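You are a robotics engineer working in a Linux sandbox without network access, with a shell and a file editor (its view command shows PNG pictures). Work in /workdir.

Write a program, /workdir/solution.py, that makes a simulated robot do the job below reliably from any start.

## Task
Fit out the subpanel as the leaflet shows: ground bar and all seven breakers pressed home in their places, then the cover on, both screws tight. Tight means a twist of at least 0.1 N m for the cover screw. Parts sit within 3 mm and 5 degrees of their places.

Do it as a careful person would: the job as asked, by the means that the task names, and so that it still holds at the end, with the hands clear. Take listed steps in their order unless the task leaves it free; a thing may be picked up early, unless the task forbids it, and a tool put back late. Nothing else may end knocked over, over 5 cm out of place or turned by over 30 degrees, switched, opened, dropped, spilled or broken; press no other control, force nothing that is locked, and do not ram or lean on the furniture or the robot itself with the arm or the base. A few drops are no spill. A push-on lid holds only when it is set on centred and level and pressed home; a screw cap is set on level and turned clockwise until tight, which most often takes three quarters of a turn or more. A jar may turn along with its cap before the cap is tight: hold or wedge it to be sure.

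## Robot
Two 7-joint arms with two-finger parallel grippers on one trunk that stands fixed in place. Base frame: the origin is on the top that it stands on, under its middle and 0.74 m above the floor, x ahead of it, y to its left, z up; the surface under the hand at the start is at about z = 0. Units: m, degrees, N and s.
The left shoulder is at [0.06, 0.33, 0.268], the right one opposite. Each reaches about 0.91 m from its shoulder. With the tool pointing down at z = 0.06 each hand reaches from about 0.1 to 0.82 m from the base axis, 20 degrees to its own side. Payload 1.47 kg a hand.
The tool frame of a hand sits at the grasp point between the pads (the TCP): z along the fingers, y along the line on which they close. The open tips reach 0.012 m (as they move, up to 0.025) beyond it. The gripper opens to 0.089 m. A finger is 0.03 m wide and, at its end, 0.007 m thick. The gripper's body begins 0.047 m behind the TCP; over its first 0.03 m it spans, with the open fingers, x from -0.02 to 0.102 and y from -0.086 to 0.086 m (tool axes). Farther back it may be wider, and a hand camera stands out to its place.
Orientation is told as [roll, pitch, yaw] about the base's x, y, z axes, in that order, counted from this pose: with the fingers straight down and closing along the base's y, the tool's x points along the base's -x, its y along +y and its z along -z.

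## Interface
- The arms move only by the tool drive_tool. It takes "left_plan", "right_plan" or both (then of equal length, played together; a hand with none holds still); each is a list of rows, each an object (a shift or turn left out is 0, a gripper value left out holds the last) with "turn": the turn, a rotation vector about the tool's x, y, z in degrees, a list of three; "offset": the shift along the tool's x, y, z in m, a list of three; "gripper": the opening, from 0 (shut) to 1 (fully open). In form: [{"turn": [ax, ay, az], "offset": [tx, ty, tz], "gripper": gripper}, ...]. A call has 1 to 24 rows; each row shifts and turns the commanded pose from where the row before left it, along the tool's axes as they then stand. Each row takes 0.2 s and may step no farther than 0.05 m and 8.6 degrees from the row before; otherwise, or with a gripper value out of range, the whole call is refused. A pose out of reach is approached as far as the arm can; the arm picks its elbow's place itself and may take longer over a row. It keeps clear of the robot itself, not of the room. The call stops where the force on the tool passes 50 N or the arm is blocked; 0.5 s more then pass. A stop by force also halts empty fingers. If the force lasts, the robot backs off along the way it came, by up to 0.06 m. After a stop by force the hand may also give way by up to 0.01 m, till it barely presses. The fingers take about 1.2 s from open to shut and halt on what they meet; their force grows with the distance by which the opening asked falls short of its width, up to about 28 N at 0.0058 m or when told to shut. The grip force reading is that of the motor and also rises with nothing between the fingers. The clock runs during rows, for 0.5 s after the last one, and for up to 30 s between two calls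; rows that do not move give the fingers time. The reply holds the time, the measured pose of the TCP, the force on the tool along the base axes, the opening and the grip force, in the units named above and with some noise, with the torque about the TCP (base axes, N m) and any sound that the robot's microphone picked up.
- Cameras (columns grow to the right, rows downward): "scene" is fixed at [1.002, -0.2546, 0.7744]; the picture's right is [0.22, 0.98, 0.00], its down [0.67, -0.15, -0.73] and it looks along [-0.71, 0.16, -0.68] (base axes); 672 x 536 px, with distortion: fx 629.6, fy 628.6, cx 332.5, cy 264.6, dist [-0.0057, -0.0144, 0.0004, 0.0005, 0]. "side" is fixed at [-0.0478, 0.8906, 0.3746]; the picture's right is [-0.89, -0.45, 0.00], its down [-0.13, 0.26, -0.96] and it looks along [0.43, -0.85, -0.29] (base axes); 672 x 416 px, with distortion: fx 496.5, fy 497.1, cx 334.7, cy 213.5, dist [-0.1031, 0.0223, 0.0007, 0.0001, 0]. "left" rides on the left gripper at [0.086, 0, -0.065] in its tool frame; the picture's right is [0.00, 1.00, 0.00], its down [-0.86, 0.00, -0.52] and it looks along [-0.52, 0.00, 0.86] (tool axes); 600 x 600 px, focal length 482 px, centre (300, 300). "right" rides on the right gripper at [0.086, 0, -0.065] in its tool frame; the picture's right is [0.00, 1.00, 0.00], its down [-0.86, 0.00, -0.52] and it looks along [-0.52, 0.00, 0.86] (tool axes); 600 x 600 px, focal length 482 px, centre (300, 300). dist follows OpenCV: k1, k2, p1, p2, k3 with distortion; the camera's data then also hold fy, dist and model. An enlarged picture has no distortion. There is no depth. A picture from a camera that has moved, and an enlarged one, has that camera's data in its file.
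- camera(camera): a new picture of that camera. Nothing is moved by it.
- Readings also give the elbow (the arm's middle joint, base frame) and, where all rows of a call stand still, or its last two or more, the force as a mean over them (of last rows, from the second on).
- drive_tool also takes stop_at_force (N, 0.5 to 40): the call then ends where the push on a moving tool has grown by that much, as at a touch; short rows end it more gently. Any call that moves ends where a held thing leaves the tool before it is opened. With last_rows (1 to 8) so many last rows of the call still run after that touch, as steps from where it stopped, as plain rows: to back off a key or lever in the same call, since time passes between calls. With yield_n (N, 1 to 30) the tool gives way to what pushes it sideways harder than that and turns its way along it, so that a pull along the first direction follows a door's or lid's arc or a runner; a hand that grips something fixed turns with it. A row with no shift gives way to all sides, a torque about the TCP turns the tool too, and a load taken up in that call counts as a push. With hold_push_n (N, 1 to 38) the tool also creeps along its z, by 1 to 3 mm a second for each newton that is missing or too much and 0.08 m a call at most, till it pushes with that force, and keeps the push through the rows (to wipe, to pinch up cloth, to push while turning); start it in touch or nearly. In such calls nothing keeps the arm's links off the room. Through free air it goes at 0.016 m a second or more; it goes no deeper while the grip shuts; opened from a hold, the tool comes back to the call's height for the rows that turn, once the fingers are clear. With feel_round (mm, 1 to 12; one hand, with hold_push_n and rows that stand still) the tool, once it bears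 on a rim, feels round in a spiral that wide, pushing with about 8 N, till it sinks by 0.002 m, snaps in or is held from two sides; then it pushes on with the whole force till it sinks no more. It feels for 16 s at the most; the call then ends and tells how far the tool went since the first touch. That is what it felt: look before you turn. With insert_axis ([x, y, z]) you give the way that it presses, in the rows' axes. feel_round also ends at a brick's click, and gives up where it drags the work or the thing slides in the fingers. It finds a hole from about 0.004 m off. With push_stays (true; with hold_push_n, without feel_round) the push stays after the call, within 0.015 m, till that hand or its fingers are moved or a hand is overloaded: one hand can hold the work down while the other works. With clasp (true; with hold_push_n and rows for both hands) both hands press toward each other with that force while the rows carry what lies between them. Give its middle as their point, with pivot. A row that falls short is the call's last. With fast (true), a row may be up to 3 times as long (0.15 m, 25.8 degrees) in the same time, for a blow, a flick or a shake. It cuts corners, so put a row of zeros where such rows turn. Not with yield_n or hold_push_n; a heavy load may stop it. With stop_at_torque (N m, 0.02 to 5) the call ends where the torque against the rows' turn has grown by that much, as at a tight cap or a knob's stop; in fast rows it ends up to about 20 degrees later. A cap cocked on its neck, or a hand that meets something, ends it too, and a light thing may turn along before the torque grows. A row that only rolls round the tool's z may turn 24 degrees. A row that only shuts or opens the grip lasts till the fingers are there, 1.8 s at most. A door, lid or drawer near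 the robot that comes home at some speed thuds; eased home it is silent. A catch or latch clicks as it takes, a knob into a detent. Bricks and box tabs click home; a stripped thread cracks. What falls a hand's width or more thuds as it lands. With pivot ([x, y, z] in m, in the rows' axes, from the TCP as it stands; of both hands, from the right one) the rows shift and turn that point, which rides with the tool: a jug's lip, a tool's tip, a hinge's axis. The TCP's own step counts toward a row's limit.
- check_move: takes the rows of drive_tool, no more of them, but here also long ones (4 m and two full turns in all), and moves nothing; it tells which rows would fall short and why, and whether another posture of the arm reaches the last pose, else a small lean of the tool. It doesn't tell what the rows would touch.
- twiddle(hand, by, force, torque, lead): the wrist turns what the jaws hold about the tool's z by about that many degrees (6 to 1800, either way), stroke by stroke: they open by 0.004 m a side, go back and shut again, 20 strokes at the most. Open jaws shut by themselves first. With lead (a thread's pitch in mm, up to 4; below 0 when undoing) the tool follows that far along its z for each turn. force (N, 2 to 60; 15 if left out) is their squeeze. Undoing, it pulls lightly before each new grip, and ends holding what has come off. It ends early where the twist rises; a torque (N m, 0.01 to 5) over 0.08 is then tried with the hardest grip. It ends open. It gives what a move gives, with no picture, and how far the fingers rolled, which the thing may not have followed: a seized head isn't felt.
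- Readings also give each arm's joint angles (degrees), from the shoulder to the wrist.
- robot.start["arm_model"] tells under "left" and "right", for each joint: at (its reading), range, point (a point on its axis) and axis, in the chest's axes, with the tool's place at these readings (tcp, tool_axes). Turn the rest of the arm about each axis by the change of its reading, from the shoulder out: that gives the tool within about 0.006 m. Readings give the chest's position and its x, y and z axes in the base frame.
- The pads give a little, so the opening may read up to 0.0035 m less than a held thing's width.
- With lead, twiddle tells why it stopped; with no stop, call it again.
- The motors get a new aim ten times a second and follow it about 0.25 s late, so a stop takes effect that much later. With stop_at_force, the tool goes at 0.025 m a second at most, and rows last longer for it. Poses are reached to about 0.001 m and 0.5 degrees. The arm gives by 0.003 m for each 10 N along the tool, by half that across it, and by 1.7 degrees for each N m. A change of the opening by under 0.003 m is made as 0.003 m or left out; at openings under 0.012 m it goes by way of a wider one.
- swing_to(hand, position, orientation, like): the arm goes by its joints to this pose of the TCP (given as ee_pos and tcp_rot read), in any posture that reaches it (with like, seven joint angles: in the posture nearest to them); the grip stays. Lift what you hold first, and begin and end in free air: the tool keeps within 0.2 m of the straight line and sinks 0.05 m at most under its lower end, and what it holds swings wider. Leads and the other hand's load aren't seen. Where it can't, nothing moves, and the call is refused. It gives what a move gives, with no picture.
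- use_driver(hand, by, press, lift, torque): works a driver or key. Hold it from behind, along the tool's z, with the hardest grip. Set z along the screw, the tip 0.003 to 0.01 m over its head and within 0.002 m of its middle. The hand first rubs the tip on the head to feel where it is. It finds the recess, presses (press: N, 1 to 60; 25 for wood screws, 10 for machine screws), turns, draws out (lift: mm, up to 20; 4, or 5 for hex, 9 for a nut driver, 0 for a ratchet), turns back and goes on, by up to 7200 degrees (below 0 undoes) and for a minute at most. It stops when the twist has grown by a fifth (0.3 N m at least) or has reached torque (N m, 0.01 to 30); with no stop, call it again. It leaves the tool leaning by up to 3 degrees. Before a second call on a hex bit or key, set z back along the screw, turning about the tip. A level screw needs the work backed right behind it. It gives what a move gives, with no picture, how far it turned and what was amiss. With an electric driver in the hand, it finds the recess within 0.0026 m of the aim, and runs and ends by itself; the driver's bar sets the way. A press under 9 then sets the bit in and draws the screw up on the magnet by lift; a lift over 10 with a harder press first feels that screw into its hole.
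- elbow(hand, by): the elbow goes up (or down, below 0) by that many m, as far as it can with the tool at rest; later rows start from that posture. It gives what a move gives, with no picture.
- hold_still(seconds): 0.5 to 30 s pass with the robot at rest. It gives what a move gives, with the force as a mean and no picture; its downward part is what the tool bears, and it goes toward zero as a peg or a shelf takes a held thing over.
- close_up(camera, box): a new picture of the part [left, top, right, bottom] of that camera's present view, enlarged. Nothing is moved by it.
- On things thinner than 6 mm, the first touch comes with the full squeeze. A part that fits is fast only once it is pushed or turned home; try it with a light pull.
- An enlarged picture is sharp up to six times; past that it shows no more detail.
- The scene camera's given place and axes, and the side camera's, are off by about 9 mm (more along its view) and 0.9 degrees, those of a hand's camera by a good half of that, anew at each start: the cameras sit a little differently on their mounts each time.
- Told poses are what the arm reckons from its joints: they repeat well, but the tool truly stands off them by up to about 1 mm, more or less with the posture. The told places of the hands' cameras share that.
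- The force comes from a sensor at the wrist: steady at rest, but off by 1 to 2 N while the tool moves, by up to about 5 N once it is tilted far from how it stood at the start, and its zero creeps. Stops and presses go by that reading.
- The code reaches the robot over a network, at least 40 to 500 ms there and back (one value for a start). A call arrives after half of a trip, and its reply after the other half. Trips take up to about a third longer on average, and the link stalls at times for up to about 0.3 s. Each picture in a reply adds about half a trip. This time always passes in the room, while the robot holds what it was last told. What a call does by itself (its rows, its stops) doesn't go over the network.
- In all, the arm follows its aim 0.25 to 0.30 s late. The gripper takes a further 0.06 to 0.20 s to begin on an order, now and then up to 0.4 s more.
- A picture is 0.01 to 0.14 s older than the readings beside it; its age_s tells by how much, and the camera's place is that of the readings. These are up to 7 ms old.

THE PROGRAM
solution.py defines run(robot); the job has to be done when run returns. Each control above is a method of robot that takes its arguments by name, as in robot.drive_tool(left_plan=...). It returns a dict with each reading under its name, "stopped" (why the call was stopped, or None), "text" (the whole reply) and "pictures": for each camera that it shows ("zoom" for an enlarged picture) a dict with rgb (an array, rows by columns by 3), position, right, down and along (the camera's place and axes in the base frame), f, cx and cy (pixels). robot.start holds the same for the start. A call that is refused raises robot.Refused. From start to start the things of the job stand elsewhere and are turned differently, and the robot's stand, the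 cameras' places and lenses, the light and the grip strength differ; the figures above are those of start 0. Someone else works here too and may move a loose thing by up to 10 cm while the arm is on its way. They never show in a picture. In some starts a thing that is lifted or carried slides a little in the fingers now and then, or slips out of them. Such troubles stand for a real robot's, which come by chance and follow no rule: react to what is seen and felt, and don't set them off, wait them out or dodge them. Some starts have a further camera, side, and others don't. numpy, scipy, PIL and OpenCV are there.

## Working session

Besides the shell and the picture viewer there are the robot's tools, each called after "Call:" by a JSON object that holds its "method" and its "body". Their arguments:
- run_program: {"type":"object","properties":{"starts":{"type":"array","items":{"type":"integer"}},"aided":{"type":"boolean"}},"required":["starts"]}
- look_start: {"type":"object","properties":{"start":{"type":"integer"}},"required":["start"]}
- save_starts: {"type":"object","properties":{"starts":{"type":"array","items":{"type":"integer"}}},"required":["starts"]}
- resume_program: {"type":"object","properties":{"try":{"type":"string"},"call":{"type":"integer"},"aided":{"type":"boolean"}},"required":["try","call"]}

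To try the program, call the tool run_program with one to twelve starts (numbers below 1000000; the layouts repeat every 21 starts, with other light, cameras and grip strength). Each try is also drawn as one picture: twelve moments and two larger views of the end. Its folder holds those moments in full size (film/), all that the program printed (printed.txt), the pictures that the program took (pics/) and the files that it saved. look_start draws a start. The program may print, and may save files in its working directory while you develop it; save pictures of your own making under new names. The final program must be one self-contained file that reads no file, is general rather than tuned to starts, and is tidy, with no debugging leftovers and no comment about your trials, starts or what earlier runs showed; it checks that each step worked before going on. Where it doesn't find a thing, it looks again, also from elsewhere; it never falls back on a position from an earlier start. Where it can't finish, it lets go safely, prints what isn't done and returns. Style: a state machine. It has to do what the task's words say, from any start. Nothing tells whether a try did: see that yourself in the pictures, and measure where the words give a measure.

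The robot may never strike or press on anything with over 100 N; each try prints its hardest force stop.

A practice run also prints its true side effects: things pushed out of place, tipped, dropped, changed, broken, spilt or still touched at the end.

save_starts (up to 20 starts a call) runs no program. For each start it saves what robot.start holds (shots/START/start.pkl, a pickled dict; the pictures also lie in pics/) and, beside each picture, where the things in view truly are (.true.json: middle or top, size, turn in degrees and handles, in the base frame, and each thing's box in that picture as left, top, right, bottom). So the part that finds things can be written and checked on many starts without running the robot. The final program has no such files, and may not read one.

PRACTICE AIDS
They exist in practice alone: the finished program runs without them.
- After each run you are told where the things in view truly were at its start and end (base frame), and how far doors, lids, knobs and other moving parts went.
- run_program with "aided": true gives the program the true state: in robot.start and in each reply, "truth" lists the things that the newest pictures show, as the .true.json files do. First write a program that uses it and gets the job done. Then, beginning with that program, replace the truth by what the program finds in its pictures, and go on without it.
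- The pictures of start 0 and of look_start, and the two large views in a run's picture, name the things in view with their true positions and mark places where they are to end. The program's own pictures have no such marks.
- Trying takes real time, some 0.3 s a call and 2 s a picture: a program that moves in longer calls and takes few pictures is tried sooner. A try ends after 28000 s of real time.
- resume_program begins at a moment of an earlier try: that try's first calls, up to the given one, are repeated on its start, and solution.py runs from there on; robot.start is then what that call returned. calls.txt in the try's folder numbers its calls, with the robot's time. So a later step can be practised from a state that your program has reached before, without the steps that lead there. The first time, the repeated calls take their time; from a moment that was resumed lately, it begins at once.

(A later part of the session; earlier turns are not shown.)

```bash
cd /workdir; cat dev/src/55_mover.py dev/src/58_plans.py
```

```text
# ------------------------------------------------------------------------------------------------
# Free postures, and ways between them
# ------------------------------------------------------------------------------------------------

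MARGIN = 0.03       # the gap kept from everything on the way


class Mover(Hand):
    """A hand that plans its own way past what stands on the bench and past its partner."""

    def __init__(self, link, name):
        super().__init__(link, name)
        self.world = self.partner = None
        self.load = self.grasp = None
        self.dice = np.random.default_rng(0)

    def links(self, q):
        centres, radius = self.arm.layout(q[None])[1][0], self.arm.ball_radius
        return np.eye(4), np.stack([centres - 0.9 * radius[:, None], centres + 0.9 * radius[:, None]], 1)

    def body(self, q=None):
        tool = self.tool if q is None else self.arm.layout(q[None])[0][0]
        held = [(tool @ inverse(self.grasp.G), self.load.shape.boxes)] if self.load else []
        return [self.links(self.q if q is None else q), (tool, hand_boxes(self.opening)), *held]

    def in_view(self):
        return [self.links(self.q), *self.partner.body()[:2]]

    def room(self, *more, floor=0.04, without=None):
        """What this arm keeps clear of. Small things may lie anywhere on the bench, hence the floor."""
        shoulder = shift(*self.partner.arm.shoulder[:2]), SHOULDER
        return Solids([*self.world.obstacles(without), shoulder, slab(floor), *more])

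    def arm_gap(self, q, room):
        """For each posture, how near the arm's links come to the room or to its own hand."""
        T, balls = self.arm.layout(q)
        radius = self.arm.ball_radius
        upper = np.einsum("nki,nij->nkj", balls[:, :6] - T[:, None, :3, 3], T[:, :3, :3])
        own = Solids([(np.eye(4), hand_boxes(OPEN)[:-1])]).gap_to_points(upper) - radius[:6] + 0.02
        return np.hstack([room.gap_to_points(balls[:, 3:]) - radius[3:], own]).min(1)

    def hand_gap(self, T, room, opening=None):
        """For each pose of the tool, how near the hand and its load come to the room."""
        gaps = [room.gap_to_boxes(T, hand_boxes(self.opening if opening is None else opening))]
        if self.load:
            gaps.append(room.gap_to_boxes(T @ inverse(self.grasp.G), self.load.shape.boxes))
        return np.hstack(gaps).min(1)

    def clearance(self, q, room):
        return np.minimum(self.arm_gap(q, room), self.hand_gap(self.arm.layout(q)[0], room))

    def postures(self, targets, room, then=None, flipped=False):
        """For each target the easiest posture with the arm clear, and its cost (infinite if there is none).

        With `then`, the arm also has to get from there to these poses.
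        A `flipped` wrist reaches nearer to the shoulder.
        """
        swivels = (0, 0.7, -0.7, 1.4, -1.4)
        q = np.vstack([self.arm.seeds(np.asarray(targets), swivel, flipped) for swivel in swivels])
        cost, first = np.zeros(len(q)), None
        for goals in (targets,) if then is None else (targets, then):
            q, reached = self.arm.solve(np.tile(goals, (len(swivels), 1, 1)), q)
            gaps = self.arm_gap(q, room)
            strain = self.arm.strain(q) + 30 * np.maximum(MARGIN - gaps, 0)
            cost = np.maximum(cost, np.where(reached & (gaps > 0.008), strain, np.inf))
            first = q if first is None else first
        cost = (cost + 0.08 * np.linalg.norm(first - self.q, axis=1)).reshape(len(swivels), -1)
        best = cost.argmin(0), np.arange(len(targets))
        return first.reshape(len(swivels), -1, 7)[best], cost[best]

    def exposure(self, nodes):
        """For the leg between any two of these postures, the load's mean hazard."""
        total = np.zeros((len(nodes), len(nodes)))
        for share in (0.1, 0.3, 0.5) if self.load else ():
            tools = self.arm.layout((nodes[:, None] * (1 - share) + nodes * share).reshape(-1, 7))[0]
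            places = (tools @ inverse(self.grasp.G) @ shift(*self.load.shape.middle))[:, :3, 3]
            total += self.world.hazard(places).reshape(total.shape)
        return (total + total.T) / 6

    def route(self, goal, room, shunned):
        """Postures to swing through: the shortest chain of free legs that does not set out for a `shunned` one.

        A load is kept low and away from the bench's edges.
        """
        ends = np.array([self.q, goal])
        tools = self.arm.layout(ends)[0]
        end_gaps = self.clearance(ends, room)

        def free(a, b):
            q = np.linspace(a, b, int(np.abs(a - b).max() / 0.05) + 3)
            away = np.linalg.norm(self.arm.layout(q)[0][:, None, :3, 3] - tools[:, :3, 3], axis=2)
            needed = np.minimum(end_gaps - 0.3 * np.abs(end_gaps) - 0.002 + 0.2 * away, MARGIN).min(1)
            return (self.clearance(q, room) >= needed).all()

        if not shunned and self.exposure(ends)[0, 1] < 0.03 and free(*ends):
            return [goal]
        drawn_back = [move for T in tools for back in (0.06, 0.15) for move in (T @ shift(z=-back), raised(T, back))]
        stops = self.arm.solve(np.array(drawn_back), np.repeat(ends, 4, axis=0))[0]
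        blends = ends[0] + self.dice.random((80, 1)) * (ends[1] - ends[0]) + self.dice.normal(0, 0.35, (80, 7))
        stops = np.vstack([stops, np.clip(blends - (0, 0.4, 0, 0, 0, 0, 0), *(self.arm.limits.T * 0.95))])
        if self.load:
            drawn_in = self.arm.layout(stops)[0]
            low, high = self.world.panel.T[:3, 3] + [(-0.12, -0.35, 0.16), (0.06, 0.27, 0.27)]
            drawn_in[:, :3, 3] = np.clip(drawn_in[:, :3, 3], low, high)
            stops = np.vstack([stops[:48], self.arm.solve(drawn_in, stops)[0]])
        usable = self.arm.strain(stops) < max(self.arm.strain(ends).max() + 1, 5)
        nodes = np.vstack([ends, stops[usable & (self.clearance(stops, room) > min(end_gaps.min(), MARGIN))]])
        length = np.linalg.norm(nodes[:, None] - nodes, axis=2) * (1 + 15 * self.exposure(nodes)) + 0.5
        for stop in shunned:
            length[0, np.abs(nodes - stop).max(1) < 0.5 * np.abs(ends[0] - stop).max()] = 0
        checked = set()
        while len(checked) < 400:
            before = dijkstra(length, indices=0, return_predecessors=True)[1]
            if before[1] < 0:
                break
            chain = [1]
            while chain[0] != 0:
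                chain.insert(0, before[chain[0]])
            for leg in zip(chain, chain[1:]):
                if leg not in checked:
                    checked.add(leg)
                    if not free(*nodes[list(leg)]):
                        length[leg] = 0
                        break
            else:
                return list(nodes[chain[1:]])
        return None

    def pieces(self, start, end):
        """The stops that cut a leg into pieces that swing_to takes as straight enough."""
        path = np.linspace(start, end, 13)
        points = self.arm.layout(path)[0][:, :3, 3]
        bow = np.linalg.norm(points - np.linspace(points[0], points[-1], 13), axis=1).max()
        if bow > 0.15 or min(points[0, 2], points[-1, 2]) - points[:, 2].min() > 0.035:
            return self.pieces(start, path[6]) + self.pieces(path[6], end)
        return [end]

    def follow(self, leg):
        """Swing along one leg. False if the arm has taken up another posture on the way."""
        for stop in self.pieces(self.q, leg):
            self.swing(stop)
            if np.abs(self.q - stop).max() > 0.7:
                return False
        return True

    def travel(self, goal, meeting=False):
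        """Go to a posture. Unless the hands are to meet, the partner makes way if it has to."""
        target, shunned = self.arm.layout(goal[None])[0][0], []
        crowded = self.clearance(goal[None], Solids(self.partner.body()))[0] < MARGIN
        for _ in range(5):
            if crowded and not meeting:
                self.partner.park()
            chain = self.route(goal, self.room(*self.partner.body()), shunned)
            crowded = not chain
            for leg in chain or ():
                try:
                    if not self.follow(leg):
                        break
                except Refusal:
                    crowded, shunned = True, shunned + [leg]
                    break
            if distance(self.tool, target) < 5 * MM and angle_between(self.tool, target) < 3:
                return
        raise Refusal(f"the {self.name} arm finds no free way")

    def park(self):
        side = np.sign(self.arm.shoulder[1])
        place = shift(0.3, side * 0.55, 0.36) @ turn("z", 180 + side * 40) @ DOWN
        if distance(self.tool, place) > 0.02:
            self.travel(self.postures([place], Solids())[0][0], meeting=True)

    def viewpoint(self, target, away, slants=(0, 15, -15, 31, 45), yaws=range(0, 360, 30), wanted=None):
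        """The cost of the best posture from which the camera looks at the target, and that posture.

        A slant is the camera's angle from the vertical; the first one listed is preferred. The
        more of the `wanted` points are in view, the better.
        """
        choices = list(itertools.product(yaws, slants))
        cameras = np.array([shift(*target) @ turn("z", yaw) @ turn("y", CAMERA_LEAN - slant) @ DOWN
                            @ pose(CAMERA_MOUNT[:3, :3]) @ shift(z=-away) for yaw, slant in choices])
        tools, room = cameras @ inverse(CAMERA_MOUNT), self.room()
        q, cost = self.postures(tools, room)
        cost[self.hand_gap(tools, room, OPEN) < MARGIN / 2] = np.inf
        wanted = target + 0.03 * (CORNERS[::2] - (0.5, 0.5, 0)) if wanted is None else wanted
        for k in np.flatnonzero(np.isfinite(cost)):
            local = apply(inverse(cameras[k]), wanted)
            blockers = Solids(self.world.blockers() + [self.links(q[k]), (tools[k], finger_boxes(OPEN)[:6])])
            seen = (np.abs(local[:, :2]).max(1) < 0.58 * local[:, 2]) & ~blockers.hide(wanted, cameras[k, :3, 3])
            cost[k] += 6 * (1 - seen.mean()) + ((choices[k][1] - slants[0]) / 22) ** 2
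        return cost.min(), q[cost.argmin()]


# ------------------------------------------------------------------------------------------------
# Choosing how to pick a thing up, and where the hands meet to pass it on
# ------------------------------------------------------------------------------------------------

HOVER = 0.06        # how far from a grasp the hand stops for its last look
APPROACH = 0.085    # and how far above a seat
GUARD = 0.024       # nearer than this to an arm's base, the robot may refuse to go on


class Plan(NamedTuple):
    cost: float
    hand: Mover
    grasp: Grasp
    posture: np.ndarray
    seat: np.ndarray = None


def cheapest(plans, what):
    best = min(plans, key=lambda plan: plan.cost, default=None)
    if best is None or not np.isfinite(best.cost):
        raise Setback(f"there is no way to {what}")
    return best


def ways_to_seat(hand, step, grasps):
    """Plans that bring a part, held in one of these grasps, to its seat."""
    options = [(grasp, step.seat @ step.entry @ turn("z", yaw)) for grasp in grasps for yaw in step.yaws]
    targets, room = np.array([hand.world.panel.T @ seat @ grasp.G for grasp, seat in options]), hand.room(floor=0)
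    postures, strains = hand.postures(raised(targets, APPROACH), room, targets)
    if np.isinf(strains).all():
        postures, strains = hand.postures(raised(targets, APPROACH), room, targets, flipped=True)
    gaps = Solids([hand.world.panel.solid]).gap_to_boxes(targets, hand_boxes(grasps[0].width))[:, 2:].min(1)
    return [Plan(grasp.cost + strain, hand, grasp, q, seat)
            for (grasp, seat), strain, q, gap in zip(options, strains, postures, gaps)
            if np.isfinite(strain) and gap > 0]


class Handling:
    """For one step: the grasps in which each hand can fit the part, and those from which it can take one."""

    def __init__(self, step, hands, fitters):
        self.holds, self.finals, self.vices = step.holds or HOLDS[step.kind], {}, {}
        for hand in hands:
            plans = ways_to_seat(hand, step, self.holds.final) if hand in fitters else []
            best = {id(plan.grasp): plan for plan in sorted(plans, key=lambda plan: -plan.cost)}.values()
            self.finals[hand] = [plan.grasp._replace(cost=plan.cost) for plan in best]
            self.vices[hand] = [grasp for grasp in self.holds.others if beside(grasp, self.finals[hand])]

    def onward(self, hand, grasp):
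        """The grasps that the partner may take next, and the handovers that are then still to come."""
        finals = beside(grasp, self.finals[hand.partner])
        if finals:
            return finals, 0
        fitter = hand if self.finals[hand] else hand.partner
        return beside(grasp, self.vices[fitter]), 1 if fitter is hand else 2

    def effort(self, hand, grasp):
        """The cost of all that lies between this grasp and the seat."""
        for final in self.finals[hand]:
            if final.G is grasp.G:
                return final.cost
        grasps, more = self.onward(hand, grasp)
        return grasp.cost + (1.3 * (1 + more) + min(grasp.cost for grasp in grasps) + 0.5 * more if grasps else 8)


def above(T, height):
    """The tool's pose lifted as steeply as it can be with the fingers sliding along what they hold."""
    way = np.array((0, 0, 1)) - T[2, 1] * T[:3, 1]
    return shift(*height * way / np.linalg.norm(way)) @ T


def ways_to_pick(hand, thing, grasps, clutter, handling, flipped=False):
    """Plans for the best of these grasps that the hand can lower onto the thing."""
    room, litter, own = hand.room(floor=-0.05, without=thing), Solids([(np.eye(4), clutter)]), Solids([thing.solid])
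    bases, options = Solids(hand.world.bases), []
    for grasp in grasps:
        T = thing.T @ grasp.G
        lean = tilt_of(T @ DOWN)
        if lean > 50 or apply(T, corners_of(finger_boxes(grasp.width)[:4]))[..., 2].min() < 0.6 * MM:
            continue
        way_in = np.array([above(T, height) for height in (1.2 * MM, 0.01, HOVER / 2, HOVER)])
        for narrow in (0.007, 0.0):
            tried = grasp._replace(play=grasp.play - narrow)
            boxes = hand_boxes(tried.opening)
            gap = room.gap_to_boxes(way_in, boxes, 0.008).min()
            if gap < 1.5 * MM or own.gap_to_boxes(way_in, boxes, 1 * MM).min() < 0:
                break
            tight = 250 * (narrow + 0.008 - gap) + 5 * (litter.gap_to_boxes(T[None], boxes).min() < 1.5 * MM)
            guarded = 120 * (GUARD - bases.gap_to_boxes(way_in, boxes, GUARD).min())
            options.append((lean / 20 + tight + guarded, tried))
    options = sorted(options, key=lambda option: option[0] + option[1].cost)[:300]
    if not options:
        return []
    targets = np.array([thing.T @ grasp.G for _, grasp in options])
    postures, strains = hand.postures([above(T, HOVER) for T in targets], hand.room(floor=0), targets, flipped)
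    return [Plan(cost + strain + handling.effort(hand, grasp), hand, grasp, q)
            for (cost, grasp), strain, q in zip(options, strains, postures) if np.isfinite(strain)]


def plan_meeting(giver, taker, grasps):
    """The giver's posture and the taker's plan for passing the load on with one of these grasps."""
    world, dice, count = giver.world, giver.dice, 30000
    giver_room, taker_room = giver.room(), taker.room()
    choice = dice.integers(len(grasps), size=count)
    places = np.tile(np.eye(4), (count, 1, 1))
    places[:, :3, :3] = Rotation.random(count, dice).as_matrix()
    places[:, :3, 3] = dice.uniform((0.2, -0.3, 0.12), (0.45, 0.3, 0.3), (count, 3))
    gives, takes = places @ giver.grasp.G, places @ np.array([grasp.G for grasp in grasps])[choice]

    # Should the load slip, it had better fall a short way, and onto the bench beside the panel.
    aside = np.abs(apply(inverse(world.panel.T), places[:, :3, 3])[:, 1])
    cost = 5 * places[:, 2, 3] + 2 * ((aside < 0.19) | (aside > 0.42))
    cost += np.array([grasp.cost for grasp in grasps])[choice]
    rough = cost.copy()
    for hand, T in ((giver, gives), (taker, takes)):
        wrist = T[:, :3, 3] - 0.25 * T[:, :3, 2]
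        rough += 8 * np.linalg.norm(wrist - (0.33, 0.75 * hand.arm.shoulder[1], 0.36), axis=1)
    keep = np.argsort(rough)[:1000]
    gaps = np.minimum(giver.hand_gap(gives[keep], giver_room), taker.hand_gap(takes[keep], taker_room, OPEN))
    keep = keep[gaps > MARGIN / 2][:120]
    gives, takes, back = gives[keep], takes[keep], shift(z=-HOVER)
    giving, giver_strain = giver.postures(gives, giver_room, gives @ back)
    taking, taker_strain = taker.postures(takes @ back, taker_room, takes)
    cost = cost[keep] + giver_strain + taker_strain
    for k in np.argsort(cost)[:np.isfinite(cost).sum()]:
        closed_in = taker.arm.solve(takes[k:k + 1], taking[k:k + 1])[0]
        if min(taker.arm_gap(closed_in, Solids(giver.body(giving[k])))[0],
               giver.arm_gap(giving[k:k + 1], Solids(taker.body(closed_in[0])))[0]) > MARGIN / 2:
            return giving[k], Plan(cost[k], taker, grasps[choice[keep[k]]], taking[k])
    raise Setback("the hands find no place to meet")


def places_to_set_down(hand):
    """Poses of the tool, with postures above them, that lay the load down in the open; the best first."""
    world, shape, G = hand.world, hand.load.shape, hand.grasp.G
    upright = (turn("z", 180) @ DOWN @ inverse(G))
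    upright = shift(*-apply(upright, shape.middle)) @ upright
    upright = raised(upright, -min(apply(upright, corners_of(shape.boxes))[..., 2].min(),
                                   apply(upright @ G, corners_of(finger_boxes(hand.opening)))[..., 2].min()))
    lies = [T for T in (shape.resting(up) for up in shape.ups) if tilt_of(T @ G @ DOWN) < 55]
    lying = min(lies, key=lambda T: tilt_of(T @ G @ DOWN), default=upright)
    low, high = world.work_area()
    spots = np.mgrid[0.2:0.56:0.03, low[1] + 0.1:high[1] - 0.1:0.03, 0.03:0.04].reshape(3, -1).T
    room = hand.room(floor=-0.2)
    cramped = np.maximum(0.09 + shape.radius - room.gap_to_points(spots), 0)
    cost = 4 * np.linalg.norm(spots - hand.tool[:3, 3], axis=1) + 60 * cramped
    places = []
    while len(places) < 6 and np.isfinite(cost.min()):
        spot = spots[cost.argmin()]
        cost[np.linalg.norm(spots - spot, axis=1) < 0.05] = np.inf
        targets = np.array([shift(*spot[:2]) @ turn("z", yaw) @ lying @ G for yaw in range(0, 360, 30)])
        postures, strains = hand.postures(raised(targets, HOVER + 0.02), room, targets)
        strains[hand.hand_gap(targets, room, hand.grasp.opening) < 0.01] = np.inf
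        if np.isfinite(strains.min()):
            places.append((targets[strains.argmin()], postures[strains.argmin()]))
    return places
```

```bash
cd /workdir; sed -n 215,445p runs/047_start141/log.txt | cut -c1-220 | grep -v "fit locate_load\|fit confirm\|fit refresh" | sed -n '1,25p;105,125p;170,215p'
```

```text
>> Done: yellow breaker in slot 3.
choose call 208 t 374 cpu 60
inspect call 208 t 374 cpu 64
pick call 211 t 382 cpu 65
   plan pick up the yellow breaker left cost 3.2 w74+14 G [  0.  -15.4  23. ] r[-90.  90.   0.] q[-58.  37.   0.  89.  -0.  54.  33.]
   fit pick yellow pic214 share 1.00 d[ 0.9 -0.1  0. ] a0.0
   line left left [0.9 0.5 0.9] a0.2
   line left left [-1.2  0.4 -1.1] a0.4
   line left left [0.4 0.2 0.5] a0.3
   feel left left [0.4 0.2 0.5] a0.3 F[-0.2  0.1  0.4]
   close_on left yellow 74.1/74.0 at [384.4 854.9  27.5] lean 0 G [  0.  -15.4  23. ] r[-90.  90.   0.] F[-0.4 -0.5  1. ]
   line left left [ 0.5  0.8 -0.1] a0.3
regrip call 219 t 396 cpu 67
   locate_load left by left d[-0.1 -0.  -0. ] a0.3 trust 1.0
   [224] swing_to left {} ['stopped (left hand): the held thing left the tool; the commanded pose is now the measured one'] F [0.3, 0.1, 0.2] z 0.1571 o 0.0668
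>> Setback: the left arm was stopped on its way: stopped (left hand): the held thing left the tool; the commanded pose is now the measured one.
recover call 224 t 404 cpu 67
choose call 224 t 404 cpu 68
search call 224 t 404 cpu 68
   fit polish yellow pic227 share 0.56 d[-0.7  1.5 -4.2] a7.3
   polish yellow pics[227, 229, 231] NONE [0.81, 0.41, 2.92] at [360.9 632.4  25.1] tilt 68
   fit polish yellow pic227 share 0.56 d[-0.8  1.4 -3.7] a7.2
   polish yellow pics[227, 229, 231] NONE [0.85, 0.38, 2.92] at [360.9 632.5  24.5] tilt 68
   fit polish yellow pic227 share 0.56 d[-0.6  1.6 -4.2] a7.7
   polish yellow pics[227, 229, 231] NONE [0.81, 0.41, 2.92] at [360.9 632.4  25.1] tilt 68
pick call 317 t 575 cpu 108
   plan pick up the blue breaker left cost 3.3 w74+14 G [ 0.  15.4 23. ] r[ 90. -90.   0.] q[  27.   23.    0.  111.   -0.   46. -128.]
   fit pick blue pic320 share 0.83 d[ 0.4  0.1 -0. ] a0.2
   line left left [ 0.4 -0.2  1.1] a0.4
   line left left [ 0.6 -0.1 -0.9] a0.2
   line left left [-0.3 -0.5  0.1] a0.5
   feel left left [-0.3 -0.5  0.1] a0.5 F[-0.2  0.4  0.3]
   close_on left blue 74.1/74.0 at [540.3  85.   27.9] lean 0 G [ 0.  15.4 23. ] r[ 90. -90.   0.] F[-0.1  0.7  0.6]
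   line left left [-0.1  0.2 -0.8] a0.1
regrip call 325 t 593 cpu 110
   locate_load left by left d[-0.8 -0.2  0.4] a0.8 trust 1.0
   locate_load left by left d[ 0.   0.1 -0. ] a0.3 trust 1.0
   line right left [-0.9  0.4  0.3] a0.4
   line right left [0.3 0.5 0.3] a0.2
   line right left [-0.1 -0.3 -0.7] a0.2
   feel right left [-0.1 -0.3 -0.7] a0.2 F[-0.4 -0.4 -0.7]
   close_on right blue 24.7/24.6 at [217.7  42.6 151.4] lean 27 G [ 0.  0. -2.] r[0. 0. 0.] F[ 0.  -0.5 -0.6]
   line left left [ 0.2 -0.  -0.8] a0.1
regrip call 338 t 615 cpu 111
   REFUSED 344 swing_to {'hand': 'left', 'position': [0.308, 0.139, 0.232], 'orientation': [-123.949, -40.849, 19.603], 'like': [-10.337, 19.482, -3.698, 153.543, 75.253, 118.145, 50.936]} swing_to was refused: it found 
   [345] check_move left {} ['every row is in reach'] F None z 0 o None
   locate_load left by left d[-0.1 -0.1  0. ] a0.1 trust 1.0
   [387] swing_to left {} ['heard: thud', 'stopped (left hand): the held thing left the tool; the commanded pose is now the measured one'] F [0.3, 0.1, 0.2] z 0.2412 o 0.0663
>> Setback: the left arm was stopped on its way: stopped (left hand): the held thing left the tool; the commanded pose is now the measured one.
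recover call 387 t 697 cpu 119
choose call 387 t 697 cpu 119
search call 387 t 697 cpu 119
   fit polish green pic391 share 0.59 d[-1.5  1.9  0.9] a6.4
   polish green pics[391, 393, 395] NONE [0.53, 0.4, 1.06] at [199.  -58.8  35.9] tilt 95
   fit polish green pic391 share 0.40 d[ 2.2  0.2 -3.5] a2.4
   polish green pics[391, 393, 395] NONE [0.21, 0.33, 2.31] at [314.7 290.6  57.5] tilt 163
   fit polish green pic391 share 0.37 d[-1.2  0.3 -2.4] a3.3
   polish green pics[391, 393, 395] NONE [0.15, 0.26, 2.36] at [354.8 282.2  65.1] tilt 139
   fit polish green pic397 share 0.94 d[-1.   0.3 -0.5] a2.9
   polish green pics[397, 399, 401] ok [0.83, 0.76, 1.48] at [183.6 -88.   12.7] tilt 92
   fit find green pic397 share 0.94 d[-0.  0. -0.] a0.0
examine call 401 t 731 cpu 140
   fit polish green pic404 share 0.94 d[-0.2 -0.1 -0.3] a1.3
   polish green pics[404, 407, 410] ok [1.09, 0.75, 3.0] at [182.4 -87.5  12.7] tilt 89
   fit find green pic404 share 0.94 d[-0.1 -0.   0. ] a0.1
pick call 411 t 752 cpu 146
>> Setback: there is no way to pick up the green breaker.
recover call 411 t 752 cpu 149
choose call 411 t 752 cpu 149
examine call 411 t 752 cpu 150
   fit polish green pic414 share 0.94 d[-0.1 -0.  -0.4] a1.4
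   polish green pics[414, 417, 420] ok [1.1, 0.76, 3.0] at [182.5 -87.3  12.9] tilt 89
   fit find green pic414 share 0.93 d[-0. -0.  0.] a0.0
pick call 421 t 776 cpu 156
>> Setback: there is no way to pick up the green breaker.
recover call 421 t 776 cpu 158
choose call 421 t 776 cpu 158
examine call 421 t 776 cpu 158
   fit polish green pic424 share 0.93 d[-0.1  0.  -0.1] a1.2
   polish green pics[424, 427, 430] ok [1.1, 0.75, 3.0] at [182.6 -87.4  12.7] tilt 89
   fit find green pic424 share 0.92 d[-0.1 -0.1  0. ] a0.0
```

```bash
cd /workdir; cat dev/src/60_job.py
```

```text
# ------------------------------------------------------------------------------------------------
# The job, as a state machine
# ------------------------------------------------------------------------------------------------

class Step(NamedTuple):
    kind: str
    goal: str
    action: str             # the state that does it, once the part is held above its seat
    seat: np.ndarray        # in the panel's frame
    clear: float = 0.018    # the height above the seat at which the part touches nothing yet
    yaws: tuple = (0,)      # the turns in which it fits
    entry: np.ndarray = np.eye(4)       # how it is offered to the seat, if not straight
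    holds: Holds = None     # the grasps for this step, if not the part's usual ones


def slot(number):
    return shift(0, 0.098 - (number - 1) * SLOT_PITCH, 0.012)


PIN_HEIGHT, BAR_LEAN, SCREW_LENGTH = 0.008, 16, 0.02
ANY_YAW = tuple(range(0, 360, 45))
SCREWS = [Step("screw", f"{which} screw in its hole", "seat_screw", shift(*at, 0.04), 0.028, ANY_YAW)
          for which, at in zip(("near", "far"), BOSSES)]
STEPS = [Step("bar", "ground bar on its holder", "seat_bar", shift(-0.062, 0, 0.030), 0.01, (0, 180),
              shift(z=PIN_HEIGHT) @ turn("y", BAR_LEAN)),
         Step("red", "red breaker in slots 1 and 2", "seat_breaker", slot(1.5)),
         *(Step(colour, f"{colour} breaker in slot {number}", "seat_breaker", slot(number))
           for number, colour in enumerate(("yellow", "yellow", "blue", "green", "yellow", "blue"), 3)),
         Step("cover", "cover on the box", "seat_cover", shift(z=RIM_HEIGHT), 0.03),
         *SCREWS,
         *(Step("driver", f"{which} screw tight", "find_tip", shift(*at, COVER_HEIGHT), 0.022, ANY_YAW)
           for which, at in zip(("near", "far"), BOSSES))]

ASIDE = [(0, 0), (0, 0), (0.8, 0), (-0.8, 0), (0, 0.8), (0, -0.8), (1.6, 0), (-1.6, 0),
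         (1, 1), (-1, -1), (1, -1), (-1, 1), (2.4, 0), (-2.4, 0)]      # mm along the tool's x and y
HOLES = np.c_[BOSSES, (0, 0)]
STROKE, TWIST = 290, 0.2        # degrees that the wrist turns at a time, and N m at which a screw is tight for sure
WHOLE_BENCH = np.array([(0.1, -0.75), (0.62, 0.75)])
CLOSE_LOOKS = {"cover": (0.38, None, 0.16), "screw": (0.2, 0.09, 0.03),
               "driver": (0.28, None, 0.16)}        # the camera's distance, the picture's span, the reach of the search
MOST_SETBACKS, MOST_SECONDS = 16, 6000      # in one step, and in all
STANDING = spread(1.5, 1.5, 1, 0.15, 0.15, 0.3)


class Job:
    """Each state is a method that does one step, checks it and gives the next state.

    find_panel -> survey -> calibrate -> choose
    choose -> inspect or (search ->) examine -> pick -> regrip ... -> carry -> seat_... -> check -> choose
    With the screwdriver: ... carry -> find_tip -> wind_back -> stroke ... -> check_twist -> choose,
    and at last ... carry -> put_back -> check_driver -> choose -> finish

    regrip may lead to set_down, and a check to press_home, shift_cover or examine.
    A Setback in any state leads to recover, and too many of them within one step to give_up.
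    """

    def __init__(self, robot):
        self.link = Link(robot)
        self.hands = [Worker(self.link, "left"), Worker(self.link, "right")]
        self.world = World([hand.arm.shoulder for hand in self.hands])
        for hand, partner in zip(self.hands, self.hands[::-1]):
            hand.world, hand.partner = self.world, partner
        self.fitters = []           # the hands that reach the panel
        self.steps = list(STEPS)
        self.resume = self.find_panel
        self.setbacks = self.handovers = self.touch_ups = 0
        self.due = 0                # the count of snaps at which the present part is home
        self.overview = self.target = self.clutter = self.handling = self.seating = self.last_seen = None
        self.let_go_at = self.correction = None
        self.bore, self.heights = None, []      # the present screw's axis, and the tip's height on it after each stroke
        self.misfit = np.eye(4)     # how the present part sits off its seat
        self.missed, self.mistaken = [], []     # grasps that were tried, and places where a part was thought to lie

    def run(self):
        state = self.find_panel
        while state:
            if self.setbacks > MOST_SETBACKS or self.link.readings["time_s"] > MOST_SECONDS:
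                return self.give_up()
            try:
                state = state()
            except (Setback, ValueError) as setback:        # the latter, where a search has had nothing to work on
                print(f"Setback: {setback}.")
                self.setbacks += 1
                state = self.recover

    @property
    def step(self):
        return self.steps[0]

    @property
    def holder(self):
        return next((hand for hand in self.hands if hand.load), None)

    def view(self, target, away, hands, **options):
        """Bring one of these hands' cameras to a view of the target, from farther off if need be."""
        hand = view_of(hands, target, away, **options)
        if not hand:
            raise Setback("there is no place to look from")
        return hand

    # ---- Getting to know the bench

    def find_panel(self):
        world, shots, shape = self.world, [], SHAPES["panel"]
        blockers = Solids(world.blockers())
        for y in (0.2, -0.15, 0.0, 0.45, -0.45):
            hand = go_and_see([self.hands[y < 0]], (0.33 + 0.01 * (self.setbacks % 5), y, 0), 0.45)
            shots += [hand.look()] if hand else []
            for _, *middle, _ in match_outline(OUTLINES["panel"], shots, WHOLE_BENCH, blockers, 2) if hand else ():
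                away = {hand: np.linalg.norm(middle - hand.arm.shoulder[:2]) for hand in self.hands}
                self.fitters = [hand for hand in self.hands if away[hand] < max(0.66, min(away.values()) + MM)]
                shot = self.view((*middle, 0), 0.42, self.fitters).look()
                near_by = middle + np.array([[-0.06], [0.06]])
                for _, x, y, yaw in match_outline(OUTLINES["panel"], [shot], near_by, blockers, 1):
                    T, share = max((panel_as_seen(shape.resting("+z", x, y, yaw + way), shot, world.blockers())
                                    for way in (0, 180)), key=lambda found: found[1])
                    if share > 0.75:
                        world.panel, self.resume = Thing("panel", shape.settled(T)), self.survey
                        return self.survey
        raise Setback("the panel is not in sight")

    def survey(self):
        world = self.world
        self.overview = self.overview or Survey(world, self.fitters, world.panel.middle + (0.15, 0, 0))
        behind = world.panel.middle[:2] + np.array([(0.09, -0.15), (0.32, 0.15)])
        while self.overview.extend():
            world.leaflet = None
            found = search("leaflet", self.overview.shots, behind, world.blockers())
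            world.leaflet = found[0] if found else None
        if world.leaflet is None:
            self.overview = None
            raise Setback("the leaflet is not in sight")
        self.resume = self.calibrate
        return self.calibrate

    def calibrate(self):
        world, panels = self.world, []
        for hand in self.fitters:
            hand.mount = CAMERA_MOUNT.copy()
            shots = views_of_panel(hand)
            T, share = world.panel.T, 0.0
            for _ in range(3):
                if len(shots) >= 3 and share < 0.9:
                    T, share = calibrate(hand, T, shots, world.blockers(without=world.panel))
            if share < 0.8:
                raise Setback(f"the {hand.name} camera could not be set by the panel")
            panels.append(T)
        world.panel.T = between(panels[0], panels[-1], 0.5)
        for kind in ("cover", *BREAKERS, "bar", "block", "screw"):
            self.take_stock(kind, self.overview.shots, world.work_area())
        self.resume = self.choose
        return self.choose

    def missing(self, kind):
        wanted = 1 if kind in ("block", "driver") else sum(step.kind == kind for step in self.steps)
        return wanted - len(self.world.all_of(kind))

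    def take_stock(self, kind, shots, area):
        """Add the things of this kind that the pictures show, as far as some are missing."""
        if self.missing(kind) > 0:
            self.world.loose += search(kind, shots, area, self.world.blockers() + self.mistaken, self.missing(kind))

    def confirm(self, thing, shot):
        """Whether the picture shows the thing about as it lay. If so, its pose is brought up to date."""
        others = self.world.blockers(without=thing)
        T, share = best_fit(thing.shape, thing.shape.lookalikes(thing.T), [shot], others)
        if share < LEAST_SHARE.get(thing.kind, 0.6):
            return False
        thing.T = T
        thing.settle([shot], others)
        return True

    def look_about(self, shot):
        """Bring what is known of the target's surroundings up to date."""
        world, near = self.world, self.target.middle
        neighbours = [thing for thing in world.loose if thing is not self.target
                      and thing.kind not in ("screw", "block") and np.linalg.norm(thing.middle - near) < 0.14]
        gone = [thing for thing in neighbours
                if world.share_in_view(thing, shot) > 0.7 and not self.confirm(thing, shot)]
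        world.loose = [thing for thing in world.loose if thing not in gone]
        for thing in gone:
            self.take_stock(thing.kind, [shot], thing.middle[:2] + [[-0.14], [0.14]])
        self.clutter = clutter_near(near, shot, world.blockers())

    # ---- Getting hold of a part

    def choose(self):
        """Take a part that has just been lost, or one that lies in the way, or else the handiest."""
        if not self.steps:
            return self.finish
        kind = self.step.kind
        things = self.world.all_of(kind)
        self.handling = Handling(self.step, self.hands, self.fitters)
        if self.holder:
            return self.regrip
        if not things or (self.missing(kind) > 0 and self.last_seen is not None):
            return self.search
        things = [thing for thing in things if self.world.over_panel(thing.middle)] or things
        costs = [min((plan.cost for plan in self.pick_plans(thing, [])), default=np.inf) for thing in things]
        self.target = things[np.argmin(costs)]
        return self.examine if self.setbacks or kind == "screw" else self.inspect

    def pick_plans(self, thing, clutter, thorough=False):
        """The ways to pick the thing up; those like one that has failed come last.

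        Where the usual ones are all awkward, a `thorough` search adds a flipped wrist and makeshift grasps.
        """
        holds, plans = self.handling.holds, []
        for (makeshift, flipped), good_enough in zip(itertools.product((False, True), repeat=2), (6, 9, 14, 0)):
            grasps = makeshift_grasps(thing.kind) if makeshift else holds.final + holds.others
            for hand in self.fitters:
                for plan in ways_to_pick(hand, thing, grasps, clutter, self.handling, flipped):
                    T = thing.T @ plan.grasp.G
                    failures = sum(distance(T, tried) < 0.012 and angle_between(T, tried) < 12 for tried in self.missed)
                    plans.append(plan._replace(cost=plan.cost + 1.5 * failures ** 2 + flipped))
            if not thorough or any(plan.cost < good_enough for plan in plans):
                break
        return plans

    def search(self):
        """Look over the bench piece by piece, beginning where the part was last seen."""
        world, kind = self.world, self.step.kind
        if kind == "driver" and self.last_seen is None:
            self.last_seen = orange_spot(self.overview.shots, world.work_area(), Solids(world.blockers()))
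        places, self.last_seen = world.patches(self.last_seen), None
        for place in places:
            shots = views_round(self.fitters, place, 0.45 if kind == "cover" else 0.33)
            thing = world.hunt(kind, shots, place, PATCH, more=self.mistaken).find() if shots else None
            found = [thing] if thing else search(kind, shots, place[:2] + [[-PATCH], [PATCH]],
                                                 world.blockers() + self.mistaken) if shots else []
            if found:
                self.target = found[0]
                world.loose.append(self.target)
                return self.examine
        self.mistaken = []
        raise Setback(f"no {NAMES.get(kind, kind)} is in sight")

    def inspect(self):
        """One close look at a part that lies on the bench."""
        shot = self.view(self.target.middle, 0.36 if self.target.kind == "cover" else 0.23, self.fitters).look()
        if not self.confirm(self.target, shot):
            return self.examine
        self.look_about(shot)
        return self.pick

    def examine(self):
        """Close looks from several sides at a part that is small, or that may lie in any way."""
        thing, world = self.target, self.world
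        away, span, reach = CLOSE_LOOKS.get(thing.kind, (0.23, None, 0.1))
        shots = views_round(self.fitters, thing.middle, away, span)
        found = world.hunt(thing.kind, shots, thing.middle, reach, without=thing).find() if shots else None
        if not found:
            world.loose.remove(thing)
            self.last_seen = thing.middle
            self.mistaken.append(thing.solid)
            raise Setback(f"the {thing.name} is not where it was seen")
        thing.T, thing.trust = found.T, found.trust
        if self.step.action == "put_back" and self.is_back(thing):
            return self.tick_off
        state = thing.kind in ("bar", *BREAKERS) and self.verdict(world.panel.T @ self.step.seat, 0.014, 8)
        if state:
            world.loose.remove(thing)
            return state
        self.look_about(shots[-1].hand.look())
        return self.pick

    def pick(self):
        thing, world = self.target, self.world
        _, hand, grasp, posture, _ = cheapest(self.pick_plans(thing, self.clutter, True), f"pick up the {thing.name}")
        self.missed.append(thing.T @ grasp.G)
        hand.grip(grasp.opening)
        hand.travel(posture)
        shot = hand.look_at(thing)
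        if thing.kind == "screw":
            T = thing.T
            if world.share_in_view(thing, shot) >= 0.6:
                T = world.hunt(thing.kind, [shot], thing.middle, 0.02, without=thing).polish(T, FLAT)
        else:
            T, share = fit(thing.shape, thing.T, [shot], others=world.blockers(without=thing))
            T = T if share > 0.45 else None
        if T is None or distance(T, thing.T) > 5 * MM or angle_between(T, thing.T) > 8:
            raise Setback(f"the {thing.name} does not lie as it did")
        thing.T = T
        hand.close_in(above(T @ grasp.G, HOVER), T @ grasp.G)
        hand.close_on(thing, grasp)
        world.loose.remove(thing)
        if thing.kind == "driver" and self.steps[-1].action != "put_back":
< truncated lines 288-364 >
        target = self.aim()
        hand.close_in(raised(target, APPROACH), raised(target, step.clear))
        return getattr(self, step.action)

    def thread(self, target, start, end, force, slack):
        """Feel the part into its seat, from `start` to `end` (mm from the seat, in the panel's axes).

        After a touch it is offered a little aside, most of all along the camera's view, where its place is least sure.
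        Gives the tool's pose at the end.
        """
        hand = self.seating.hand
        for aside in ASIDE:
            over, down = (shift(*(self.world.panel.T[:3, :3] @ way + target[:3, :2] @ aside * (1, 1, 0)) * MM) @ target
                          for way in (start, end))
            hand.adjust(over)
            if hand.feel(down, force, 1.5 * MM) < slack * MM:
                return down
            if not hand.still_holds():
                break
        raise Setback(f"the {hand.load.name} does not go in")

    def release(self):
        """Let the part go at its seat. From here on, a setback leads to the check."""
        hand = self.seating.hand
        checks = {"cover": self.check_cover, "screw": self.check_screw, "driver": self.check_driver}
        self.resume = checks.get(self.step.kind, self.check)
        self.let_go_at, self.last_seen = hand.tool, hand.held[:3, 3]
        hand.let_go()
        return self.resume

    def seat_breaker(self):
        self.thread(self.aim(), (0, 0, 17), (0, 0, 0), 5.0, 4.5)
        self.seating.hand.press(self.due)
        return self.release()

    def seat_bar(self):
        """Thread it onto its pins, leaning away from the wall, and let it slide down."""
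        hand, up = self.seating.hand, turn("y", BAR_LEAN / 2)[:3, 2]
        target = self.aim()
        self.thread(target, 3 * up, -4.5 * up, 5.0, 3)
        if angle_between(self.aim(), target) > 2:
            raise Setback("the ground bar has caught on a pin")
        hand.grasp = hand.grasp._replace(play=4 * MM)
        return self.release()

    def sound(self):
        """Touch the cover beside the hole with the load's tip, as one picture doesn't tell how far away that is.

        Gives the seat's pose.
        """
        hand, target = self.seating.hand, self.aim()
        seat = target @ inverse(hand.grasp.G)
        inward = shift(*self.world.panel.T[:3, 0] * -0.014 * np.sign(self.step.seat[0, 3]))
        beside_hole = inward @ raised(target, self.step.clear)
        touching = inward @ raised(target, COVER_HEIGHT - self.step.seat[2, 3])
        hand.adjust(beside_hole, 1 * MM)
        hand.adjust(raised(touching, 6 * MM), 1 * MM)
        hand.feel(raised(touching, -7 * MM), 2.5, 1 * MM)
        early = hand.tool[2, 3] - touching[2, 3]
        hand.adjust(beside_hole, 2 * MM)
        if abs(early) > 5.5 * MM:
            raise Setback(f"the {hand.load.name} is not held as it seems")
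        ray = hand.held[:3, 3] - (hand.tool @ hand.mount)[:3, 3]
        hand.held = shift(*-ray * early / ray[2]) @ hand.held
        return seat

    def seat_screw(self):
        """Feel it into its hole. It is let go from higher up, with the fingers clear when the thread takes it."""
        hand, seat = self.seating.hand, self.sound()
        self.resume = self.check_screw      # it may drop into the hole by itself
        entered = raised(self.thread(seat @ hand.grasp.G, (0, 0, 22), (0, 0, 9), 3.0, 5), 5.5 * MM)
        hand.adjust(entered, 1 * MM)
        hand.steady(entered, np.array([(0, 0, SCREW_LENGTH)]), 0.35 * MM)
        return self.release()

    def seat_cover(self):
        target = self.aim()
        self.thread(target, (0, 0, 20), (0, 0, -1), 7.0, 4.5)
        self.seating.hand.steady(shift(z=self.seating.hand.tool[2, 3] - target[2, 3]) @ target, HOLES, 0.5 * MM)
        return self.release()

    def check_cover(self):
        """See whether its holes lie over the bores. If they are a little off, it is shifted on the rim."""
        thing, world = self.target, self.world
        seat = world.panel.T @ self.step.seat
        holes = apply(seat, HOLES)
        hand = self.view(seat[:3, 3], 0.34, [self.seating.hand], wanted=holes)
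        thing.T, share = fit(thing.shape, seat, [hand.look()], radii=(16, *WIDE), others=[world.panel.solid])
        if share < 0.5 or hole_error(thing.T, seat) > 4 * MM:
            return self.look_closer(seat)
        shots = [hand.look(hole, 0.05) for hole in holes]
        thing.T = fit(thing.shape, thing.T, shots, radii=NEAR)[0]
        seat = self.panel_in(shots, thing) @ self.step.seat
        if hole_error(thing.T, seat) > (0.8 + 0.1 * self.touch_ups) * MM:
            self.correction = seat @ inverse(thing.T)
            return self.shift_cover
        self.misfit = inverse(seat) @ thing.T
        return self.tick_off

    def shift_cover(self):
        """Take the cover by its knob just as it was let go, and move it over."""
        _, hand, grasp, posture, _ = self.seating
        self.touch_ups += 1
        hand.grip(grasp.opening)
        hand.travel(posture)
        hand.close_in(raised(self.let_go_at, APPROACH), self.let_go_at)
        off = (inverse(self.let_go_at) @ hand.tool)[:3, 3] * (1, 0, 1)      # across the knob, the fingers centre it
        end = self.correction @ self.let_go_at @ shift(*off)
        hand.close_on(self.target, grasp)
        hand.adjust(end, 2 * MM)
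        hand.steady(end, HOLES, 0.45 * MM)
        return self.release()

    def reach_down(self, place, yaws, height, what):
        """The best plan to point straight down at a place from this height. Its `seat` is the tool's pose there."""
        targets, plans = np.array([place @ turn("z", yaw) @ DOWN for yaw in yaws]), []
        for hand in self.fitters:
            postures, costs = hand.postures(raised(targets, height), hand.room(floor=0), targets)
            plans += [Plan(cost + 0.3 * q[6] ** 2, hand, None, q, target)
                      for cost, target, q in zip(costs, targets, postures)]
        return cheapest(plans, what)

    def press_home(self):
        """Press a part that lies on its seat with the shut fingers, clear of wall and toggle."""
        spot = shift(0.006, 0, 0.0175) if self.step.kind == "bar" else shift(0.014, 0, 0.060)
        top = raised(self.world.panel.T @ self.step.seat @ spot, tip_reach(0))
        self.resume, self.touch_ups = self.check, self.touch_ups + 1
        self.seating = self.reach_down(top, (0, 180), APPROACH, f"press the {self.target.name} home")
        _, hand, _, posture, target = self.seating
        hand.grip(0)
        hand.travel(posture)
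        hand.close_in(raised(target, APPROACH), raised(target, 0.02))
        hand.feel(raised(target, -1 * MM), 4.0, 1.5 * MM)
        hand.press(self.due)
        hand.back_out()
        return self.check

    def check(self):
        """Look whether the part sits where it should."""
        hand, thing, step, world = self.seating.hand, self.target, self.step, self.world
        thing.T = world.panel.T @ step.seat
        hand.grip(0.05)
        if step.kind == "bar":
            self.view(thing.middle, 0.22, [hand])
        shot = hand.look()
        panel = self.panel_in([shot], thing)
        seat = panel @ step.seat
        others = [(panel, world.panel.shape.boxes)]
        thing.T, share = fit(thing.shape, seat, [shot], spread(3, 3, 2, 2, 2, 3), others=others)
        seen = share + 0.3 * thing.shape.evidence(shot, thing.T, others) > 0.65
        return (seen and self.verdict(seat, 3 * MM, 4)) or self.look_closer(seat)

    def verdict(self, seat, height, angle):
        """The next state for a part that lies on its seat, within this height and angle. None if it doesn't."""
        thing, step = self.target, self.step
        offsets = [inverse(seat @ turn("z", yaw)) @ thing.T for yaw in step.yaws]
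        off = min(offsets, key=lambda T: angle_between(T, np.eye(4)))
        *aside, high = apply(off, thing.shape.middle) - thing.shape.middle
        if np.hypot(*aside) > 3 * MM or high > height or angle_between(off, np.eye(4)) > angle:
            return None
        if high < 2.5 * MM and (self.link.snaps >= self.due or self.touch_ups >= 2):
            return self.tick_off
        return self.press_home if self.touch_ups < 2 else None

    def look_closer(self, expected):
        """The part is not seen on its seat, so it counts as loose again."""
        self.target.T, self.resume = expected, self.choose
        self.world.loose.append(self.target)
        raise Setback(f"the pictures don't show the {self.step.goal}")

    def height_of_screw(self, step):
        screw = Thing("screw", raised(self.world.panel.T @ step.seat, 3 * MM))
        shots = views_round(self.fitters, apply(screw.T, (0, 0, SCREW_LENGTH)), 0.2, 0.09)
        if not shots:
            raise Setback("there is no place to look from")
        panels = [(self.panel_in([shot], screw), self.world.panel.shape.boxes) for shot in shots]
        return screw_height(shots, panels, step.seat)

    def check_screw(self):
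        if self.height_of_screw(self.step) is None:
            self.resume = self.choose
            raise Setback(f"the pictures don't show the {self.step.goal}")
        return self.tick_off

    def tick_off(self):
        step, panel = self.steps.pop(0), self.world.panel
        if step.kind not in ("screw", "driver"):
            panel.shape = panel.shape.joined(self.target.shape, step.seat @ self.misfit)
        print(f"Done: {step.goal}.")
        self.resume, self.setbacks, self.missed, self.mistaken, self.last_seen = self.choose, 0, [], [], None
        self.due, self.touch_ups, self.handovers, self.misfit = self.link.snaps + 1, 0, 0, np.eye(4)
        return self.choose

    # ---- Working with the screwdriver

    def find_tip(self):
        """Find the tip's height by touch, and bring it over the screw."""
        hand = self.seating.hand
        hand.partner.park()
        self.bore, self.heights = self.sound(), []
        hand.adjust(hand.upright_at(self.bore, self.step.clear), 1 * MM)
        return self.wind_back

    def wind_back(self):
        """Lift the tip, wind the wrist back and aim anew: the handle gives a little in the fingers at each stroke."""
        hand, bore = self.seating.hand, self.bore
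        low = self.heights[-1] + 6.5 * MM if self.heights else 0.014
        high = low + 0.018      # from here the camera sees the tip against the plain cover
        hand.adjust(hand.upright_at(bore, high), 2 * MM)
        hand.spin(bore, high, -hand.arm.handed * np.degrees(hand.q[6]) - STROKE / 2, 22, fast=True)
        shot = hand.look(hand.held[:3, 3], 0.04)
        T, share = fit(hand.load.shape, hand.held, [shot], spread(0.01, 0.01, 0.01, 0.7, 0.7, 0.01), hand.tool)
        hand.held = (T if share > 0.6 else hand.held) @ shift(*np.array(ASIDE[self.setbacks // 2]) * MM)
        hand.adjust(hand.upright_at(bore, low), 1 * MM)
        hand.steady(hand.upright_at(bore, low), np.zeros((1, 3)), 0.6 * MM)
        return self.stroke

    def stroke(self):
        """Feel the tip into the recess and turn. The tip's height tells how the screw goes down."""
        hand, bore, heights = self.seating.hand, self.bore, self.heights
        if hand.feel(hand.upright_at(bore, -4 * MM), 3.0, 1 * MM) < 1.2 * MM:
            if not heights:
                self.steps.insert(0, min(SCREWS, key=lambda step: distance(step.seat, self.step.seat)))
            raise Setback("the screwdriver does not meet the screw")
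        stopped = self.drive_screw(STROKE, 8)
        heights.append(hand.held[2, 3] - bore[2, 3])
        if stopped:
            return self.check_twist
        if len(heights) > 2 and heights[-3] - heights[-1] < 0.7 * MM:
            raise Setback("the screw does not go down")
        return self.wind_back

    def drive_screw(self, degrees, step):
        """Press and turn. Gives whether the twist has ended the turn."""
        hand = self.seating.hand
        height = hand.held[2, 3] - self.bore[2, 3]
        stopped = hand.spin(self.bore, height, degrees, step, hold_push_n=10.0, stop_at_torque=TWIST)
        if stopped and "torque" not in stopped:
            raise Setback(f"the screwdriver was stopped: {stopped}")
        return bool(stopped)

    def check_twist(self):
        """The screw is tight if it is down on the cover and bears the twist once more."""
        if not self.drive_screw(20, 2):
            return self.wind_back
        if abs(self.heights[-1]) > 2 * MM:
            raise Setback("the screw is tight, but it does not seem to be down")
        self.seating.hand.back_out()
        return self.tick_off

    def put_back(self):
        hand, target = self.seating.hand, self.aim()
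        hand.adjust(raised(target, 8 * MM), 1 * MM)
        if hand.feel(raised(target, -1 * MM), 2.5, 1 * MM) > 7 * MM:
            raise Setback("something lies in the screwdriver's place")
        return self.release()

    def is_back(self, driver):
        place = self.world.panel.T @ self.step.seat
        moved = np.linalg.norm(driver.middle - apply(place, driver.shape.middle))
        return moved < 0.04 and driver.T[:3, 2] @ place[:3, 2] > np.cos(np.radians(22))

    def check_driver(self):
        thing = self.target
        thing.T = self.world.panel.T @ self.step.seat
        if not self.confirm(thing, self.view(thing.middle, 0.28, self.fitters).look()):
            return self.look_closer(thing.T)
        self.world.loose.append(thing)
        return self.tick_off

    # ---- Ending, and what to do after a setback

    def finish(self):
        for hand in self.hands:
            hand.park()
        print("The subpanel is fitted out.")

    def recover(self):
        """Get the hands out of close quarters, and find out what they still hold."""
        for hand in self.hands:
            if hand.load and not hand.still_holds():
                self.last_seen = hand.held[:3, 3]
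                hand.load = hand.grasp = None
        if all(hand.load for hand in self.hands):
            next(hand for hand in self.hands if hand.way_out is not None).let_go()
        for hand in self.hands:
            hand.back_out()
        return self.regrip if self.holder else self.resume

    def give_up(self):
        """Put down what is still held, clear the hands and tell what is left to do."""
        with contextlib.suppress(Setback):
            self.recover()
            if self.holder:
                self.set_down()
        for hand in self.hands:
            with contextlib.suppress(Setback):
                if hand.load:
                    hand.way_out = hand.tool
                    hand.feel(raised(hand.tool, -hand.tool[2, 3]), 3.0)
                    hand.let_go()
                hand.park()
        for step in self.steps:
            print(f"Not done: {step.goal}.")


def hole_error(T, seat):
    return np.abs(apply(inverse(seat) @ T, HOLES) - HOLES)[:, :2].max()


def run(robot):
    Job(robot).run()
```

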